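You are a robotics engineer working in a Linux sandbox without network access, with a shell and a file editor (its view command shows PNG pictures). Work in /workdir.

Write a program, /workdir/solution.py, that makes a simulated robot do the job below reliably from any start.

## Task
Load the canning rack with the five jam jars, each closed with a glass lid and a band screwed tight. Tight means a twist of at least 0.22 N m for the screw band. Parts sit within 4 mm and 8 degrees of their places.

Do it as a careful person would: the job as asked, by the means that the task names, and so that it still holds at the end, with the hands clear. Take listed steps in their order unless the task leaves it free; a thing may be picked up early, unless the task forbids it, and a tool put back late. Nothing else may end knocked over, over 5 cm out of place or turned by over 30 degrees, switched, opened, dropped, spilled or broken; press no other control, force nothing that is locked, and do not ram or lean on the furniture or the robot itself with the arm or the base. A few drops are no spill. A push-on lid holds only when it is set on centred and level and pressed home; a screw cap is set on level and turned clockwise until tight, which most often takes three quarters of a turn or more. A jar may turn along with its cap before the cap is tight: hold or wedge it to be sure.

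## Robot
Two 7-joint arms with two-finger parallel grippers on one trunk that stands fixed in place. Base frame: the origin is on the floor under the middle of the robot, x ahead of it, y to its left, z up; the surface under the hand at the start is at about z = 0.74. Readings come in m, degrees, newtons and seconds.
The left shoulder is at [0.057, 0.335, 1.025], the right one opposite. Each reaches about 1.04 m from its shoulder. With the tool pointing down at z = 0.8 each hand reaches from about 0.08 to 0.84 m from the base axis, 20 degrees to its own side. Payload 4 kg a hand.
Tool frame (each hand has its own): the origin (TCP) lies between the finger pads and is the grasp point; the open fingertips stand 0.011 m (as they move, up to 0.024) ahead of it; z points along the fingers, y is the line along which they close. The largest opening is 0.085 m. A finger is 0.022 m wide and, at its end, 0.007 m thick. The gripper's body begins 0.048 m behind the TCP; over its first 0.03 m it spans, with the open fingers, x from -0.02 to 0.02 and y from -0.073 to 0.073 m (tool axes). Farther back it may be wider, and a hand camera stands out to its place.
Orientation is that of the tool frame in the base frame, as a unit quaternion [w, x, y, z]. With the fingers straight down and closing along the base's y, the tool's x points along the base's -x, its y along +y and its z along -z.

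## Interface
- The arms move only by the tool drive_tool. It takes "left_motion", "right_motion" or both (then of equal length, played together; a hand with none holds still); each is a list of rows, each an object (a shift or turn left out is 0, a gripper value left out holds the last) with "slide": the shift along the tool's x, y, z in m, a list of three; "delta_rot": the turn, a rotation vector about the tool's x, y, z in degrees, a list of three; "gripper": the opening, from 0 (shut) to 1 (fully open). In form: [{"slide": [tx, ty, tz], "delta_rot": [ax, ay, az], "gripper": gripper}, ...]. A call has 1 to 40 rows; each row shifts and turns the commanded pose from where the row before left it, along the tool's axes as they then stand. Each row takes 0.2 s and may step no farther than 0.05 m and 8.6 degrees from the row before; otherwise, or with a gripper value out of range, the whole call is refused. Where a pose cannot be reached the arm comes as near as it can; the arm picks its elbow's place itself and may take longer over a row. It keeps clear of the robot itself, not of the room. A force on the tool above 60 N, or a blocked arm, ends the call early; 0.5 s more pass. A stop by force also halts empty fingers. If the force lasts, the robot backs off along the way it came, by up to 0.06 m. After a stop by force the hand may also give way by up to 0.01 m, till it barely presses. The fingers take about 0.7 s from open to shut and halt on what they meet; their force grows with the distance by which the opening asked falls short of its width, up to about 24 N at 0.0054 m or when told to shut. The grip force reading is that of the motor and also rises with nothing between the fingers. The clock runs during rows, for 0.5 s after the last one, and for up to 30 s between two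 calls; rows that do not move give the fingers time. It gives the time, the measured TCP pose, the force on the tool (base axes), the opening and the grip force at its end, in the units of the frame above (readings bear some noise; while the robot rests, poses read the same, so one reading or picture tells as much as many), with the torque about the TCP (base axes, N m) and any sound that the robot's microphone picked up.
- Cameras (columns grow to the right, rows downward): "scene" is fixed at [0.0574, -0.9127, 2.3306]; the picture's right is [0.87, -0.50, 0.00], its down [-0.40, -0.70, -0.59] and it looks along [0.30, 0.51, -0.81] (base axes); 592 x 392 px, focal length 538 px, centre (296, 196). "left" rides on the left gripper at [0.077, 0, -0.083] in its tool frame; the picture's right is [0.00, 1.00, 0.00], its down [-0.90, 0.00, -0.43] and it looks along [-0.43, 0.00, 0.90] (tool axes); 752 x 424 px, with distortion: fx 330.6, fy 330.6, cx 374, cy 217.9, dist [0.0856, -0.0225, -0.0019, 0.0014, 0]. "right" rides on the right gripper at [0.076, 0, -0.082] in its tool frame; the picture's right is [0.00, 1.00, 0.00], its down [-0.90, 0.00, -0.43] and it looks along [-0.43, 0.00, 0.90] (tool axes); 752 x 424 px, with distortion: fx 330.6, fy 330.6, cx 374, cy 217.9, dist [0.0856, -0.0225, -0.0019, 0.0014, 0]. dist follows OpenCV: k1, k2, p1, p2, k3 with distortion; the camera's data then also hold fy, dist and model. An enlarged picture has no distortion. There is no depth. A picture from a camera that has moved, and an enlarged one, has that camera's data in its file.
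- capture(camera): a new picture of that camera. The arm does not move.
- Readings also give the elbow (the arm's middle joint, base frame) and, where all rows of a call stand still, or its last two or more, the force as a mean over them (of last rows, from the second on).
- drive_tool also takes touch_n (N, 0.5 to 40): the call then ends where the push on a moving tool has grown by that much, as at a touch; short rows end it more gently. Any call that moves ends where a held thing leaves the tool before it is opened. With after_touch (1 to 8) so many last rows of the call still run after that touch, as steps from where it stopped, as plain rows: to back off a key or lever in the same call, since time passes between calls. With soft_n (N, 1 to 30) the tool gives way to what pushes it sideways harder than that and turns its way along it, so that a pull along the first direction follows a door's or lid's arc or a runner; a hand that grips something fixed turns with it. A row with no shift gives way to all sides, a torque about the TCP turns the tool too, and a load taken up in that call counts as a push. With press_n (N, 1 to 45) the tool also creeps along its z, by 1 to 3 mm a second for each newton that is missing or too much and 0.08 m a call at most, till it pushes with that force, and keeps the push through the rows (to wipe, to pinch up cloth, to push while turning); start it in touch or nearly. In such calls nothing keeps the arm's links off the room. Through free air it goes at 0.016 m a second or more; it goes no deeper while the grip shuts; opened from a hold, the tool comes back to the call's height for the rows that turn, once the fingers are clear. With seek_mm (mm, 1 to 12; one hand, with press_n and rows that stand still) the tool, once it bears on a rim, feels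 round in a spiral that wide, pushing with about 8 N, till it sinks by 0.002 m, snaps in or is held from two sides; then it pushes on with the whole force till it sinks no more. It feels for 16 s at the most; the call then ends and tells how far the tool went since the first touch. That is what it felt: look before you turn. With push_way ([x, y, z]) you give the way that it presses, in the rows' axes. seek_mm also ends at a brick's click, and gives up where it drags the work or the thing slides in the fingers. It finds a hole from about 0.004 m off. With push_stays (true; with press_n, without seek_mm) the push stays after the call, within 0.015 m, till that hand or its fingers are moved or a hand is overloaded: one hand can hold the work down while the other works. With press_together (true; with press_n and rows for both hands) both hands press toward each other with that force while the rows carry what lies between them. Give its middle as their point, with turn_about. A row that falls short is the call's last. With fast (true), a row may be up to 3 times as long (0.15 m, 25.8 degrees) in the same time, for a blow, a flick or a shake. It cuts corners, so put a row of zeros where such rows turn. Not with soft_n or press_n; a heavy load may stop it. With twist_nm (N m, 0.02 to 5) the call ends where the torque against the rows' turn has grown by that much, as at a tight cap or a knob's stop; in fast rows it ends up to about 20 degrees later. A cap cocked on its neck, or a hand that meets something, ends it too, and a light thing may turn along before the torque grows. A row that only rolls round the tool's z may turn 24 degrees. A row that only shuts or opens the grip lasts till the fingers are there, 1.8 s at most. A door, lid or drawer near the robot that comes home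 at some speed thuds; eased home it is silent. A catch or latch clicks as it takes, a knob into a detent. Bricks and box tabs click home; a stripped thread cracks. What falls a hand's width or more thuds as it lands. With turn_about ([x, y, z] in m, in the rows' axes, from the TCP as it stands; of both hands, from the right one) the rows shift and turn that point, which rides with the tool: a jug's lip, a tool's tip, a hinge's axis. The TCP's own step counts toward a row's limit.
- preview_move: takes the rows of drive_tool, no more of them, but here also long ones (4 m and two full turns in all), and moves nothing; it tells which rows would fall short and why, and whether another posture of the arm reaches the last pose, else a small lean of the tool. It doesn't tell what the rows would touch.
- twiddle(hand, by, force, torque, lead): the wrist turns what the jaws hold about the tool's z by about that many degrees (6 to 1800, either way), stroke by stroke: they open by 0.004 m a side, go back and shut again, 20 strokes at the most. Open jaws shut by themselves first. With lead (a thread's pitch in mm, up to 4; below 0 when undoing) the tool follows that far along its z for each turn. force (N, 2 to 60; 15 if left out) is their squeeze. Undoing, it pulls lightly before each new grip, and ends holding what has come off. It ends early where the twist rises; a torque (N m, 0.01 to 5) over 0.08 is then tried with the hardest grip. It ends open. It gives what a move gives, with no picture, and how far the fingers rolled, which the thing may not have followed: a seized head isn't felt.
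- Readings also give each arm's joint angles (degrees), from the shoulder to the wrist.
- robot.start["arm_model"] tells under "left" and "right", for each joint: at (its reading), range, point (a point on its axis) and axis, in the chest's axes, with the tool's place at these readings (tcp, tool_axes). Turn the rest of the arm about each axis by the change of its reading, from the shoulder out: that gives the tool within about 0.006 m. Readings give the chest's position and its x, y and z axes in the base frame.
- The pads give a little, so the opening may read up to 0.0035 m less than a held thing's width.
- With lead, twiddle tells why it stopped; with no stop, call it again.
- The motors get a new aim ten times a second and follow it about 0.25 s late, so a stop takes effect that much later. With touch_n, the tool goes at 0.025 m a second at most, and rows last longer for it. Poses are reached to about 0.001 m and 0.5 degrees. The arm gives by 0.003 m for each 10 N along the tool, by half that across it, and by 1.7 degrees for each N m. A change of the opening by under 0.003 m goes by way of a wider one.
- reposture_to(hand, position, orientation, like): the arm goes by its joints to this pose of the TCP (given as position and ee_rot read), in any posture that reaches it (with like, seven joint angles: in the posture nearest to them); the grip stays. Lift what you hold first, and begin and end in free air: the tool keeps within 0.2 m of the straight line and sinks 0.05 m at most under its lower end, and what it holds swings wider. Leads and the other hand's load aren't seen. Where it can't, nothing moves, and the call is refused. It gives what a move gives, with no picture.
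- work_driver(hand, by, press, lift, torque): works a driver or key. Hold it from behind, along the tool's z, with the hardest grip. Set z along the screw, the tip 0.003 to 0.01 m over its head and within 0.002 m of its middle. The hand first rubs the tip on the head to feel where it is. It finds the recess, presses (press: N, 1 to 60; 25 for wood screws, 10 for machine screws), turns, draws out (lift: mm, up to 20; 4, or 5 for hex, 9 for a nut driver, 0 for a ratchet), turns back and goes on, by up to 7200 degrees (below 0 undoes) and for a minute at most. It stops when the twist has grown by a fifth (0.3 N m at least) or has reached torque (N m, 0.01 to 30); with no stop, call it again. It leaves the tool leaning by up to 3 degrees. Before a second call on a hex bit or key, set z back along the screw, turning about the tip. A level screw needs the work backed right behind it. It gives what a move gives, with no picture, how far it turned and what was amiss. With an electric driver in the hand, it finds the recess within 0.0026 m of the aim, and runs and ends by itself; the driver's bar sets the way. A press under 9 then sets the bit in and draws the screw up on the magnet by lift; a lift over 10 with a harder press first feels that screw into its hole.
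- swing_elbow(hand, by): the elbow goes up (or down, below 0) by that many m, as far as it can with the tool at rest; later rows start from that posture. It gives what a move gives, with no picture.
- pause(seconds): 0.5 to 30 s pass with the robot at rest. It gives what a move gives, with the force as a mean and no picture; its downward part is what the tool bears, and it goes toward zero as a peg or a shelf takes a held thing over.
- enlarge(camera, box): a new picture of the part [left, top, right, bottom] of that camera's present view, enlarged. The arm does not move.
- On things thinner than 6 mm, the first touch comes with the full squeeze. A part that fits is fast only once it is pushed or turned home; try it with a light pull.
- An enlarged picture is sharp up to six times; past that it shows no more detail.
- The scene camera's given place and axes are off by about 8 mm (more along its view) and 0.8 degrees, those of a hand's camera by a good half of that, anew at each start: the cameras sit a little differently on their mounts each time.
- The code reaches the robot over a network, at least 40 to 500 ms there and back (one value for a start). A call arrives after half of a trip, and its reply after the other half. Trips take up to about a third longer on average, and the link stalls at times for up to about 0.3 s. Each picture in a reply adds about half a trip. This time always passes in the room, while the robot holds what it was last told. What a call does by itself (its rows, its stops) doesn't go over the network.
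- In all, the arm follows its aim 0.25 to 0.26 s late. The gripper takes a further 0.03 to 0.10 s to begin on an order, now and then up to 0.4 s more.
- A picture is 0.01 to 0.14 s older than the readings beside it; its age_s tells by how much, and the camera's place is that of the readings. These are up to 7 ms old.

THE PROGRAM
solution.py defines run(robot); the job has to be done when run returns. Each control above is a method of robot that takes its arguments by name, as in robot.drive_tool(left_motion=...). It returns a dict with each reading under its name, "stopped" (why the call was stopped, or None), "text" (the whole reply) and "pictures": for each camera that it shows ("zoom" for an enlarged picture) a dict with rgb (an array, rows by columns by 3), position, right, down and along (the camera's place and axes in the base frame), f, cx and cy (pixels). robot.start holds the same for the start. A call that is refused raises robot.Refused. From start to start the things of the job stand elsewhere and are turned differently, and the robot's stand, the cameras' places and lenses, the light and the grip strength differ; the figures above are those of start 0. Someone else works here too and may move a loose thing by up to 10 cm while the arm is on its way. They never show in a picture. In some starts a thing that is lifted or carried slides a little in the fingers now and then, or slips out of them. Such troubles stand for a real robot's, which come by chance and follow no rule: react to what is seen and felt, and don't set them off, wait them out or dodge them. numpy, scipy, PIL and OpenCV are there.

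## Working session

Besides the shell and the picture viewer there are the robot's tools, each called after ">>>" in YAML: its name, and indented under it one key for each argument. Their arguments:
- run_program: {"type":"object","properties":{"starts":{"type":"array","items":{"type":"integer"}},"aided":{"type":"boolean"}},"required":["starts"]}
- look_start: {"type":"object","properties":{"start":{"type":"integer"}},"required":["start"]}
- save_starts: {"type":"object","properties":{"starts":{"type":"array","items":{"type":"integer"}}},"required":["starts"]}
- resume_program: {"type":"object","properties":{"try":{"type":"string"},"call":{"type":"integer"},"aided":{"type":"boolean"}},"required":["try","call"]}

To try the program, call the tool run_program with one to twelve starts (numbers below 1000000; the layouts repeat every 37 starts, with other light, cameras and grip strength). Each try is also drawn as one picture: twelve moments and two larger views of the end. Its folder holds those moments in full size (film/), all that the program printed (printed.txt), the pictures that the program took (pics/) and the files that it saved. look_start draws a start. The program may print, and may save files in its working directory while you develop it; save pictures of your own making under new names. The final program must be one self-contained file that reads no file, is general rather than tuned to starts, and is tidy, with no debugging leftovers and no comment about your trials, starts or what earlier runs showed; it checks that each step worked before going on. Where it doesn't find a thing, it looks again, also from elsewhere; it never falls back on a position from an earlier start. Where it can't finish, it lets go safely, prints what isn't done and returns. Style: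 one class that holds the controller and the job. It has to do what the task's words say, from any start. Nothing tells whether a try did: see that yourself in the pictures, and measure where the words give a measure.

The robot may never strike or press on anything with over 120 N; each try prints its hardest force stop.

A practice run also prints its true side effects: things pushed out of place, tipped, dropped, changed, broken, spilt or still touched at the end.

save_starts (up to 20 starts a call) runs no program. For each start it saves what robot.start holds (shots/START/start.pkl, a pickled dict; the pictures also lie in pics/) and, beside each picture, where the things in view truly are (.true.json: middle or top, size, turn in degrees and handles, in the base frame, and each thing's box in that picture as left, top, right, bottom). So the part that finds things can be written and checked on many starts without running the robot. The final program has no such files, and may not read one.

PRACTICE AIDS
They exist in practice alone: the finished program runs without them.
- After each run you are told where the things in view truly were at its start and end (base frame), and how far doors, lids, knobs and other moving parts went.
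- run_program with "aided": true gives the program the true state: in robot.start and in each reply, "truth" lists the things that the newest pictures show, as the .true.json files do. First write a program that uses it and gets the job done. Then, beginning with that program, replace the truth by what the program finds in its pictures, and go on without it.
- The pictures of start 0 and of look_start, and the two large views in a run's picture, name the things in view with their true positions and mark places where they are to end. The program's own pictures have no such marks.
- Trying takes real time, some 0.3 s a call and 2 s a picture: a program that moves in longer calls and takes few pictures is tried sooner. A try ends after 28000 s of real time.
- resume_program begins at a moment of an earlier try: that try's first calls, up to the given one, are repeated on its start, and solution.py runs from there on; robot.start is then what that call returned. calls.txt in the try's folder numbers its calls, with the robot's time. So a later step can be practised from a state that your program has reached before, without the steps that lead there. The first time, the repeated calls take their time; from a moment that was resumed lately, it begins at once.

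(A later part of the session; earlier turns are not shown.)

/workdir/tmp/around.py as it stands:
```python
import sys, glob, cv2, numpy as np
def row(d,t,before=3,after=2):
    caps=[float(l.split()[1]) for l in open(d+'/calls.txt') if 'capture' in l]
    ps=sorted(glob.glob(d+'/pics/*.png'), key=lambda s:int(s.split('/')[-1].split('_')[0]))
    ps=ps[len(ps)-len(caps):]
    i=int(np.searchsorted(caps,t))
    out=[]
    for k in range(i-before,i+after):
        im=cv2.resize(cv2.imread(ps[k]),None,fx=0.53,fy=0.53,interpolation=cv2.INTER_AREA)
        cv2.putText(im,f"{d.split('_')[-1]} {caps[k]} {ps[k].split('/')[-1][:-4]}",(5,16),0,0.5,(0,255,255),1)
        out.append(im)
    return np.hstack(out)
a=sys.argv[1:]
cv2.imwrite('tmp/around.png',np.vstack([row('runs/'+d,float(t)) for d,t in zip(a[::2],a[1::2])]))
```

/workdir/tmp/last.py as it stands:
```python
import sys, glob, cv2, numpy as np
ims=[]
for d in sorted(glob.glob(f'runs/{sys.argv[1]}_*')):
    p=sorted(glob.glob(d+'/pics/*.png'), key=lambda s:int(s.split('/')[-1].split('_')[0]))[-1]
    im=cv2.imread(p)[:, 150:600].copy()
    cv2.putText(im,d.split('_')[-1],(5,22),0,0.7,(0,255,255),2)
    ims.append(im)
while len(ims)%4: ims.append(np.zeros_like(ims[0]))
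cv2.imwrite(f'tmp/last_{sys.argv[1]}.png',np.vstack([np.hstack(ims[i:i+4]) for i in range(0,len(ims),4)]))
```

View /workdir/tmp/card.png

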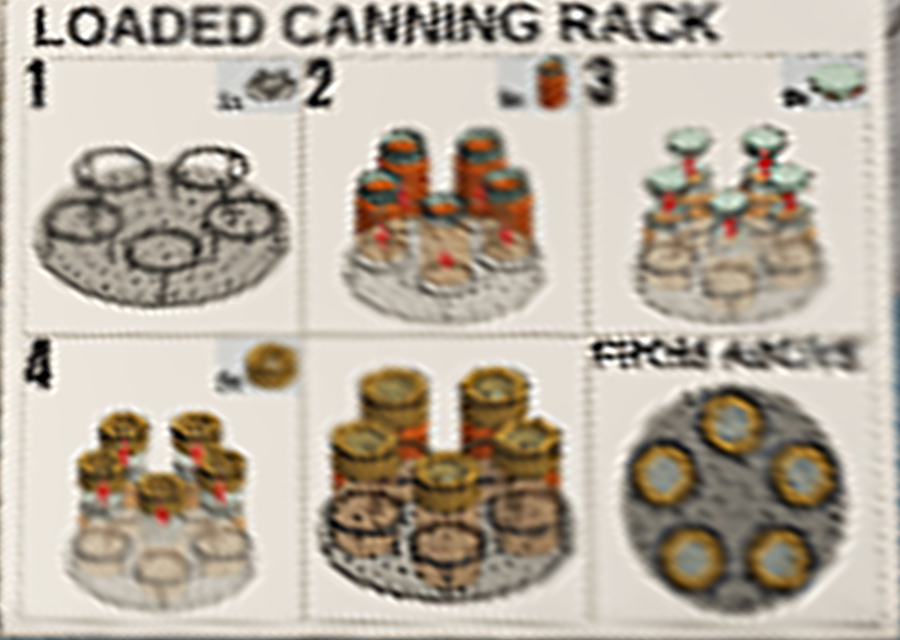

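>>> run_program:
  starts: [110,111,112,113,114,115,116,117,118]
  aided: false

```text
start 110: the program ran to its end; ended at 1091 s after 556 calls; force stops 0; side effects: none; picture: runs/027_start110/film.png
truly, at the start (base frame, m): canning rack middle [0.644, 0.065, 0.757], turned -87.0 degrees; apricot jam jar middle [0.658, 0.27, 0.783], turned 52.0 degrees; glass jar lid middle [0.534, -0.101, 0.748], turned 102.0 degrees; apricot jam jar middle [0.36, 0.29, 0.783], turned 48.0 degrees; glass jar lid middle [0.597, -0.202, 0.748], turned -8.0 degrees; apricot jam jar middle [0.556, 0.475, 0.783], turned -13.0 degrees; glass jar lid middle [0.469, -0.02, 0.748], turned -79.0 degrees; apricot jam jar middle [0.737, 0.413, 0.783], turned -37.0 degrees; glass jar lid middle [0.626, -0.287, 0.748], turned 57.0 degrees; apricot jam jar middle [0.56, 0.384, 0.783], turned 40.0 degrees; glass jar lid middle [0.771, -0.421, 0.748], turned 179.0 degrees; screw band middle [0.649, -0.433, 0.752], turned 97.0 degrees; screw band middle [0.528, -0.33, 0.752], turned -18.0 degrees; screw band middle [0.724, -0.136, 0.752], turned -68.0 degrees; screw band middle [0.354, -0.135, 0.752], turned -151.0 degrees; screw band middle [0.837, -0.237, 0.752], turned 169.0 degrees
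truly, at the end (base frame, m): canning rack middle [0.644, 0.065, 0.757], turned -87.0 degrees; apricot jam jar middle [0.714, 0.069, 0.788], turned 6.0 degrees; glass jar lid middle [0.669, -0.001, 0.832], turned 57.0 degrees; apricot jam jar middle [0.669, -0.001, 0.788], turned -32.0 degrees; glass jar lid middle [0.662, 0.132, 0.832], turned -3.0 degrees; apricot jam jar middle [0.583, 0.102, 0.788], turned -120.0 degrees; glass jar lid middle [0.713, 0.07, 0.832], turned -89.0 degrees; apricot jam jar middle [0.662, 0.132, 0.788], turned -83.0 degrees; glass jar lid middle [0.587, 0.021, 0.832], turned 42.0 degrees; apricot jam jar middle [0.588, 0.02, 0.788], turned -111.0 degrees; glass jar lid middle [0.584, 0.102, 0.832], turned 177.0 degrees; screw band middle [0.588, 0.02, 0.831], turned 136.0 degrees; screw band middle [0.662, 0.132, 0.831], turned 69.0 degrees; screw band middle [0.669, -0.001, 0.831], turned -51.0 degrees; screw band middle [0.714, 0.069, 0.831], turned -102.0 degrees; screw band middle [0.583, 0.102, 0.831], turned 168.0 degrees
Done: five jars are closed tight and stand in the rack.

start 111: the program ran to its end; ended at 1082 s after 578 calls; force stops 0; side effects: none; picture: runs/027_start111/film.png
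truly, at the start (base frame, m): canning rack middle [0.437, 0.05, 0.757], turned -104.0 degrees; apricot jam jar middle [0.667, 0.141, 0.783], turned 120.0 degrees; glass jar lid middle [0.38, -0.282, 0.748], turned 46.0 degrees; apricot jam jar middle [0.682, 0.377, 0.783], turned 141.0 degrees; glass jar lid middle [0.738, -0.444, 0.748], turned -114.0 degrees; apricot jam jar middle [0.72, 0.233, 0.783], turned -25.0 degrees; glass jar lid middle [0.719, -0.092, 0.748], turned -15.0 degrees; apricot jam jar middle [0.491, 0.446, 0.783], turned -135.0 degrees; glass jar lid middle [0.766, 0.091, 0.748], turned 118.0 degrees; apricot jam jar middle [0.787, 0.465, 0.783], turned 48.0 degrees; glass jar lid middle [0.65, -0.209, 0.748], turned 145.0 degrees; screw band middle [0.459, -0.403, 0.752], turned 54.0 degrees; screw band middle [0.515, -0.169, 0.752], turned -64.0 degrees; screw band middle [0.474, -0.318, 0.752], turned 178.0 degrees; screw band middle [0.852, -0.292, 0.752], turned -150.0 degrees; screw band middle [0.689, -0.329, 0.752], turned 146.0 degrees
truly, at the end (base frame, m): canning rack middle [0.437, 0.05, 0.757], turned -104.0 degrees; apricot jam jar middle [0.505, 0.032, 0.788], turned 30.0 degrees; glass jar lid middle [0.506, 0.032, 0.832], turned 36.0 degrees; apricot jam jar middle [0.392, 0.103, 0.788], turned 63.0 degrees; glass jar lid middle [0.392, 0.105, 0.832], turned -88.0 degrees; apricot jam jar middle [0.474, 0.108, 0.788], turned -51.0 degrees; glass jar lid middle [0.474, 0.108, 0.832], turned 23.0 degrees; apricot jam jar middle [0.442, -0.02, 0.788], turned 130.0 degrees; glass jar lid middle [0.371, 0.024, 0.832], turned 148.0 degrees; apricot jam jar middle [0.372, 0.024, 0.788], turned -35.0 degrees; glass jar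 lid middle [0.442, -0.02, 0.832], turned 143.0 degrees; screw band middle [0.392, 0.103, 0.831], turned 120.0 degrees; screw band middle [0.505, 0.032, 0.831], turned -46.0 degrees; screw band middle [0.442, -0.02, 0.831], turned -168.0 degrees; screw band middle [0.372, 0.024, 0.831], turned -50.0 degrees; screw band middle [0.474, 0.108, 0.831], turned -118.0 degrees
Done: five jars are closed tight and stand in the rack.

start 112: the program ran to its end; ended at 1298 s after 564 calls; force stops 0; side effects: none; picture: runs/027_start112/film.png
truly, at the start (base frame, m): canning rack middle [0.437, -0.062, 0.757], turned 105.0 degrees; apricot jam jar middle [0.533, 0.219, 0.783], turned -86.0 degrees; glass jar lid middle [0.725, -0.138, 0.748], turned -59.0 degrees; apricot jam jar middle [0.321, 0.168, 0.783], turned -161.0 degrees; glass jar lid middle [0.409, -0.339, 0.748], turned -164.0 degrees; apricot jam jar middle [0.728, 0.219, 0.783], turned -171.0 degrees; glass jar lid middle [0.412, -0.251, 0.748], turned -76.0 degrees; apricot jam jar middle [0.732, 0.049, 0.783], turned -32.0 degrees; glass jar lid middle [0.646, -0.391, 0.748], turned 45.0 degrees; apricot jam jar middle [0.762, 0.391, 0.783], turned -59.0 degrees; glass jar lid middle [0.632, 0.026, 0.748], turned 39.0 degrees; screw band middle [0.648, -0.264, 0.752], turned -172.0 degrees; screw band middle [0.808, -0.426, 0.752], turned -10.0 degrees; screw band middle [0.636, -0.498, 0.752], turned 135.0 degrees; screw band middle [0.631, -0.161, 0.752], turned -150.0 degrees; screw band middle [0.523, -0.4, 0.752], turned -176.0 degrees
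truly, at the end (base frame, m): canning rack middle [0.437, -0.062, 0.757], turned 105.0 degrees; apricot jam jar middle [0.48, -0.007, 0.788], turned -99.0 degrees; glass jar lid middle [0.397, -0.003, 0.832], turned -162.0 degrees; apricot jam jar middle [0.396, -0.003, 0.788], turned -58.0 degrees; apricot jam jar middle [0.369, -0.08, 0.788], turned -60.0 degrees; screw band middle [0.396, -0.003, 0.831], turned -165.0 degrees
Done: five jars are closed tight and stand in the rack.

start 113: the program ran to its end; ended at 1143 s after 586 calls; force stops 0; side effects: none; picture: runs/027_start113/film.png
truly, at the start (base frame, m): canning rack middle [0.679, -0.036, 0.757], turned 175.0 degrees; apricot jam jar middle [0.501, 0.115, 0.783], turned 150.0 degrees; glass jar lid middle [0.498, -0.074, 0.748], turned -108.0 degrees; apricot jam jar middle [0.411, 0.155, 0.783], turned 84.0 degrees; glass jar lid middle [0.494, -0.283, 0.748], turned 80.0 degrees; apricot jam jar middle [0.732, 0.168, 0.783], turned -17.0 degrees; glass jar lid middle [0.483, -0.497, 0.748], turned 72.0 degrees; apricot jam jar middle [0.571, 0.21, 0.783], turned 8.0 degrees; glass jar lid middle [0.475, 0.005, 0.748], turned -6.0 degrees; apricot jam jar middle [0.665, 0.457, 0.783], turned -61.0 degrees; glass jar lid middle [0.736, -0.226, 0.748], turned -64.0 degrees; screw band middle [0.666, -0.366, 0.752], turned -111.0 degrees; screw band middle [0.624, -0.276, 0.752], turned 84.0 degrees; screw band middle [0.46, -0.178, 0.752], turned 151.0 degrees; screw band middle [0.407, -0.312, 0.752], turned -105.0 degrees; screw band middle [0.911, -0.334, 0.752], turned -35.0 degrees
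truly, at the end (base frame, m): canning rack middle [0.679, -0.036, 0.757], turned 175.0 degrees; apricot jam jar middle [0.724, 0.018, 0.788], turned 99.0 degrees; apricot jam jar middle [0.611, -0.053, 0.788], turned -167.0 degrees
At 391.3 s: stopped in row 7 (left hand): the held thing left the tool; the commanded pose is now the measured one
At 851.0 s: stopped in row 5 (right hand): the held thing left the tool; the commanded pose is now the measured one
Done: five jars are closed tight and stand in the rack.

start 114: the program ran to its end; ended at 1119 s after 556 calls; force stops 0; side effects: none; picture: runs/027_start114/film.png
truly, at the start (base frame, m): canning rack middle [0.611, 0.125, 0.757], turned -89.0 degrees; apricot jam jar middle [0.41, 0.169, 0.783], turned 106.0 degrees; glass jar lid middle [0.466, -0.04, 0.748], turned 32.0 degrees; apricot jam jar middle [0.406, 0.308, 0.783], turned 29.0 degrees; glass jar lid middle [0.569, -0.336, 0.748], turned 75.0 degrees; apricot jam jar middle [0.694, 0.467, 0.783], turned 127.0 degrees; glass jar lid middle [0.42, -0.315, 0.748], turned 175.0 degrees; apricot jam jar middle [0.547, 0.295, 0.783], turned 130.0 degrees; glass jar lid middle [0.508, -0.205, 0.748], turned -126.0 degrees; apricot jam jar middle [0.479, 0.456, 0.783], turned 119.0 degrees; glass jar lid middle [0.801, 0.015, 0.748], turned -78.0 degrees; screw band middle [0.697, -0.337, 0.752], turned 31.0 degrees; screw band middle [0.36, -0.184, 0.752], turned 150.0 degrees; screw band middle [0.451, 0.087, 0.752], turned -86.0 degrees; screw band middle [0.757, -0.219, 0.752], turned 134.0 degrees; screw band middle [0.481, -0.442, 0.752], turned -107.0 degrees
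truly, at the end (base frame, m): canning rack middle [0.611, 0.125, 0.757], turned -89.0 degrees; apricot jam jar middle [0.633, 0.059, 0.788], turned 66.0 degrees; glass jar lid middle [0.634, 0.06, 0.832], turned 9.0 degrees; apricot jam jar middle [0.632, 0.193, 0.788], turned -140.0 degrees; glass jar lid middle [0.554, 0.083, 0.832], turned -71.0 degrees; apricot jam jar middle [0.554, 0.084, 0.788], turned -112.0 degrees; glass jar lid middle [0.631, 0.193, 0.832], turned 78.0 degrees; apricot jam jar middle [0.681, 0.127, 0.788], turned 95.0 degrees; glass jar lid middle [0.682, 0.126, 0.832], turned -115.0 degrees; apricot jam jar middle [0.553, 0.166, 0.788], turned 56.0 degrees; glass jar lid middle [0.553, 0.167, 0.832], turned -133.0 degrees; screw band middle [0.632, 0.193, 0.831], turned -22.0 degrees; screw band middle [0.681, 0.127, 0.831], turned -163.0 degrees; screw band middle [0.633, 0.059, 0.831], turned -94.0 degrees; screw band middle [0.553, 0.166, 0.831], turned -161.0 degrees; screw band middle [0.554, 0.084, 0.831], turned 157.0 degrees
Done: five jars are closed tight and stand in the rack.

start 115: the program ran to its end; ended at 1072 s after 570 calls; force stops 0; side effects: none; picture: runs/027_start115/film.png
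truly, at the start (base frame, m): canning rack middle [0.61, 0.05, 0.757], turned -90.0 degrees; apricot jam jar middle [0.408, 0.191, 0.783], turned -130.0 degrees; glass jar lid middle [0.399, 0.012, 0.748], turned -87.0 degrees; apricot jam jar middle [0.606, 0.437, 0.783], turned 132.0 degrees; glass jar lid middle [0.286, -0.058, 0.748], turned -176.0 degrees; apricot jam jar middle [0.636, 0.334, 0.783], turned 175.0 degrees; glass jar lid middle [0.419, -0.118, 0.748], turned 161.0 degrees; apricot jam jar middle [0.609, 0.228, 0.783], turned -52.0 degrees; glass jar lid middle [0.564, -0.111, 0.748], turned 16.0 degrees; apricot jam jar middle [0.457, 0.402, 0.783], turned -54.0 degrees; glass jar lid middle [0.428, -0.394, 0.748], turned -24.0 degrees; screw band middle [0.522, -0.273, 0.752], turned 83.0 degrees; screw band middle [0.532, -0.403, 0.752], turned 32.0 degrees; screw band middle [0.748, -0.349, 0.752], turned -156.0 degrees; screw band middle [0.736, -0.128, 0.752], turned -164.0 degrees; screw band middle [0.638, -0.209, 0.752], turned 146.0 degrees
truly, at the end (base frame, m): canning rack middle [0.61, 0.05, 0.757], turned -90.0 degrees; apricot jam jar middle [0.679, 0.051, 0.788], turned -152.0 degrees; glass jar lid middle [0.68, 0.051, 0.832], turned -86.0 degrees; apricot jam jar middle [0.553, 0.009, 0.788], turned 13.0 degrees; glass jar lid middle [0.632, 0.115, 0.832], turned -161.0 degrees; apricot jam jar middle [0.553, 0.09, 0.788], turned 130.0 degrees; glass jar lid middle [0.631, -0.016, 0.832], turned 120.0 degrees; apricot jam jar middle [0.632, 0.116, 0.788], turned -120.0 degrees; glass jar lid middle [0.553, 0.09, 0.832], turned 13.0 degrees; apricot jam jar middle [0.632, -0.017, 0.788], turned -157.0 degrees; glass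 jar lid middle [0.554, 0.01, 0.832], turned -44.0 degrees; screw band middle [0.632, 0.116, 0.831], turned 154.0 degrees; screw band middle [0.632, -0.017, 0.831], turned 67.0 degrees; screw band middle [0.553, 0.09, 0.831], turned -106.0 degrees; screw band middle [0.553, 0.009, 0.831], turned 127.0 degrees; screw band middle [0.679, 0.051, 0.831], turned -150.0 degrees
Done: five jars are closed tight and stand in the rack.

start 116: the program ran to its end; ended at 1194 s after 554 calls; force stops 0; side effects: none; picture: runs/027_start116/film.png
truly, at the start (base frame, m): canning rack middle [0.532, 0.144, 0.757], turned 5.0 degrees; apricot jam jar middle [0.438, 0.386, 0.783], turned -12.0 degrees; glass jar lid middle [0.729, -0.11, 0.748], turned -51.0 degrees; apricot jam jar middle [0.661, 0.313, 0.783], turned 19.0 degrees; glass jar lid middle [0.442, -0.06, 0.748], turned -95.0 degrees; apricot jam jar middle [0.721, 0.507, 0.783], turned 96.0 degrees; glass jar lid middle [0.836, -0.28, 0.748], turned -169.0 degrees; apricot jam jar middle [0.529, 0.349, 0.783], turned 12.0 degrees; glass jar lid middle [0.761, 0.162, 0.748], turned -152.0 degrees; apricot jam jar middle [0.41, 0.476, 0.783], turned 98.0 degrees; glass jar lid middle [0.732, -0.412, 0.748], turned 8.0 degrees; screw band middle [0.641, -0.26, 0.752], turned 52.0 degrees; screw band middle [0.457, -0.243, 0.752], turned -149.0 degrees; screw band middle [0.727, 0.024, 0.752], turned 13.0 degrees; screw band middle [0.832, 0.059, 0.752], turned -96.0 degrees; screw band middle [0.585, -0.104, 0.752], turned 8.0 degrees
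truly, at the end (base frame, m): canning rack middle [0.532, 0.144, 0.757], turned 5.0 degrees; apricot jam jar middle [0.495, 0.085, 0.788], turned -44.0 degrees; glass jar lid middle [0.524, 0.214, 0.832], turned -16.0 degrees; apricot jam jar middle [0.577, 0.091, 0.788], turned -34.0 degrees; glass jar lid middle [0.596, 0.171, 0.832], turned -90.0 degrees; apricot jam jar middle [0.525, 0.213, 0.788], turned 48.0 degrees; glass jar lid middle [0.463, 0.161, 0.832], turned -134.0 degrees; apricot jam jar middle [0.596, 0.17, 0.788], turned -29.0 degrees; glass jar lid middle [0.577, 0.09, 0.832], turned 167.0 degrees; apricot jam jar middle [0.464, 0.16, 0.788], turned 28.0 degrees; glass jar lid middle [0.495, 0.084, 0.832], turned 30.0 degrees; screw band middle [0.525, 0.213, 0.831], turned 140.0 degrees; screw band middle [0.577, 0.091, 0.831], turned -106.0 degrees; screw band middle [0.495, 0.085, 0.831], turned 34.0 degrees; screw band middle [0.464, 0.16, 0.831], turned 156.0 degrees; screw band middle [0.596, 0.17, 0.831], turned 49.0 degrees
Done: five jars are closed tight and stand in the rack.

start 117: the program ran to its end; ended at 1299 s after 596 calls; force stops 0; side effects: none; picture: runs/027_start117/film.png
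truly, at the start (base frame, m): canning rack middle [0.666, 0.004, 0.757], turned -90.0 degrees; apricot jam jar middle [0.429, 0.14, 0.783], turned -166.0 degrees; glass jar lid middle [0.742, -0.313, 0.748], turned -109.0 degrees; apricot jam jar middle [0.538, 0.305, 0.783], turned -167.0 degrees; glass jar lid middle [0.82, -0.062, 0.748], turned 111.0 degrees; apricot jam jar middle [0.606, 0.453, 0.783], turned -150.0 degrees; glass jar lid middle [0.597, -0.333, 0.748], turned 125.0 degrees; apricot jam jar middle [0.579, 0.192, 0.783], turned 37.0 degrees; glass jar lid middle [0.59, -0.194, 0.748], turned -149.0 degrees; apricot jam jar middle [0.739, 0.362, 0.783], turned 146.0 degrees; glass jar lid middle [0.474, -0.108, 0.748], turned -126.0 degrees; screw band middle [0.746, -0.153, 0.752], turned -1.0 degrees; screw band middle [0.521, -0.363, 0.752], turned -179.0 degrees; screw band middle [0.502, -0.001, 0.752], turned 138.0 degrees; screw band middle [0.764, -0.417, 0.752], turned -33.0 degrees; screw band middle [0.495, -0.197, 0.752], turned 34.0 degrees
truly, at the end (base frame, m): canning rack middle [0.666, 0.004, 0.757], turned -90.0 degrees; apricot jam jar middle [0.735, 0.006, 0.788], turned 135.0 degrees; glass jar lid middle [0.609, -0.038, 0.832], turned 115.0 degrees; apricot jam jar middle [0.687, 0.07, 0.788], turned 39.0 degrees; glass jar lid middle [0.61, 0.046, 0.832], turned 139.0 degrees; apricot jam jar middle [0.61, 0.045, 0.788], turned 152.0 degrees; glass jar lid middle [0.687, 0.069, 0.832], turned 53.0 degrees; apricot jam jar middle [0.687, -0.063, 0.788], turned -35.0 degrees; glass jar lid middle [0.688, -0.062, 0.832], turned -175.0 degrees; apricot jam jar middle [0.609, -0.037, 0.788], turned -72.0 degrees;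 glass jar lid middle [0.734, 0.006, 0.832], turned -166.0 degrees; screw band middle [0.609, -0.037, 0.831], turned -132.0 degrees; screw band middle [0.687, 0.07, 0.831], turned 142.0 degrees; screw band middle [0.735, 0.006, 0.831], turned 123.0 degrees; screw band middle [0.61, 0.045, 0.831], turned 49.0 degrees; screw band middle [0.687, -0.063, 0.831], turned 50.0 degrees
Done: five jars are closed tight and stand in the rack.

start 118: the program ran to its end; ended at 1220 s after 528 calls; force stops 0; side effects: none; picture: runs/027_start118/film.png
truly, at the start (base frame, m): canning rack middle [0.704, 0.017, 0.757], turned -87.0 degrees; apricot jam jar middle [0.46, 0.066, 0.783], turned 35.0 degrees; glass jar lid middle [0.396, -0.096, 0.748], turned -135.0 degrees; apricot jam jar middle [0.479, 0.293, 0.783], turned -137.0 degrees; glass jar lid middle [0.513, -0.11, 0.748], turned -66.0 degrees; apricot jam jar middle [0.678, 0.348, 0.783], turned -34.0 degrees; glass jar lid middle [0.665, -0.154, 0.748], turned -29.0 degrees; apricot jam jar middle [0.497, 0.166, 0.783], turned -124.0 degrees; glass jar lid middle [0.812, -0.386, 0.748], turned -179.0 degrees; apricot jam jar middle [0.707, 0.475, 0.783], turned 139.0 degrees; glass jar lid middle [0.386, -0.219, 0.748], turned -30.0 degrees; screw band middle [0.553, -0.359, 0.752], turned 66.0 degrees; screw band middle [0.463, -0.365, 0.752], turned -166.0 degrees; screw band middle [0.877, -0.238, 0.752], turned 66.0 degrees; screw band middle [0.763, -0.185, 0.752], turned -74.0 degrees; screw band middle [0.725, -0.288, 0.752], turned -36.0 degrees
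truly, at the end (base frame, m): canning rack middle [0.704, 0.017, 0.757], turned -87.0 degrees; apricot jam jar middle [0.774, 0.021, 0.788], turned 47.0 degrees; glass jar lid middle [0.774, 0.02, 0.832], turned -105.0 degrees; apricot jam jar middle [0.721, 0.084, 0.788], turned -178.0 degrees; glass jar lid middle [0.729, -0.049, 0.832], turned -79.0 degrees; apricot jam jar middle [0.649, -0.028, 0.788], turned -124.0 degrees; glass jar lid middle [0.649, -0.027, 0.832], turned -48.0 degrees; apricot jam jar middle [0.729, -0.048, 0.788], turned -161.0 degrees; glass jar lid middle [0.645, 0.054, 0.832], turned -134.0 degrees; apricot jam jar middle [0.644, 0.054, 0.788], turned 87.0 degrees; glass jar lid middle [0.721, 0.085, 0.832], turned -19.0 degrees; screw band middle [0.721, 0.084, 0.831], turned 142.0 degrees; screw band middle [0.774, 0.021, 0.831], turned -64.0 degrees; screw band middle [0.644, 0.054, 0.831], turned -5.0 degrees; screw band middle [0.649, -0.028, 0.831], turned -52.0 degrees; screw band middle [0.729, -0.048, 0.831], turned -17.0 degrees
Done: five jars are closed tight and stand in the rack.
```

```bash
cd /workdir && python tmp/last.py 027 && python tmp/around.py 027_start113 391.3 027_start113 851
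```

```text
(no output)
```

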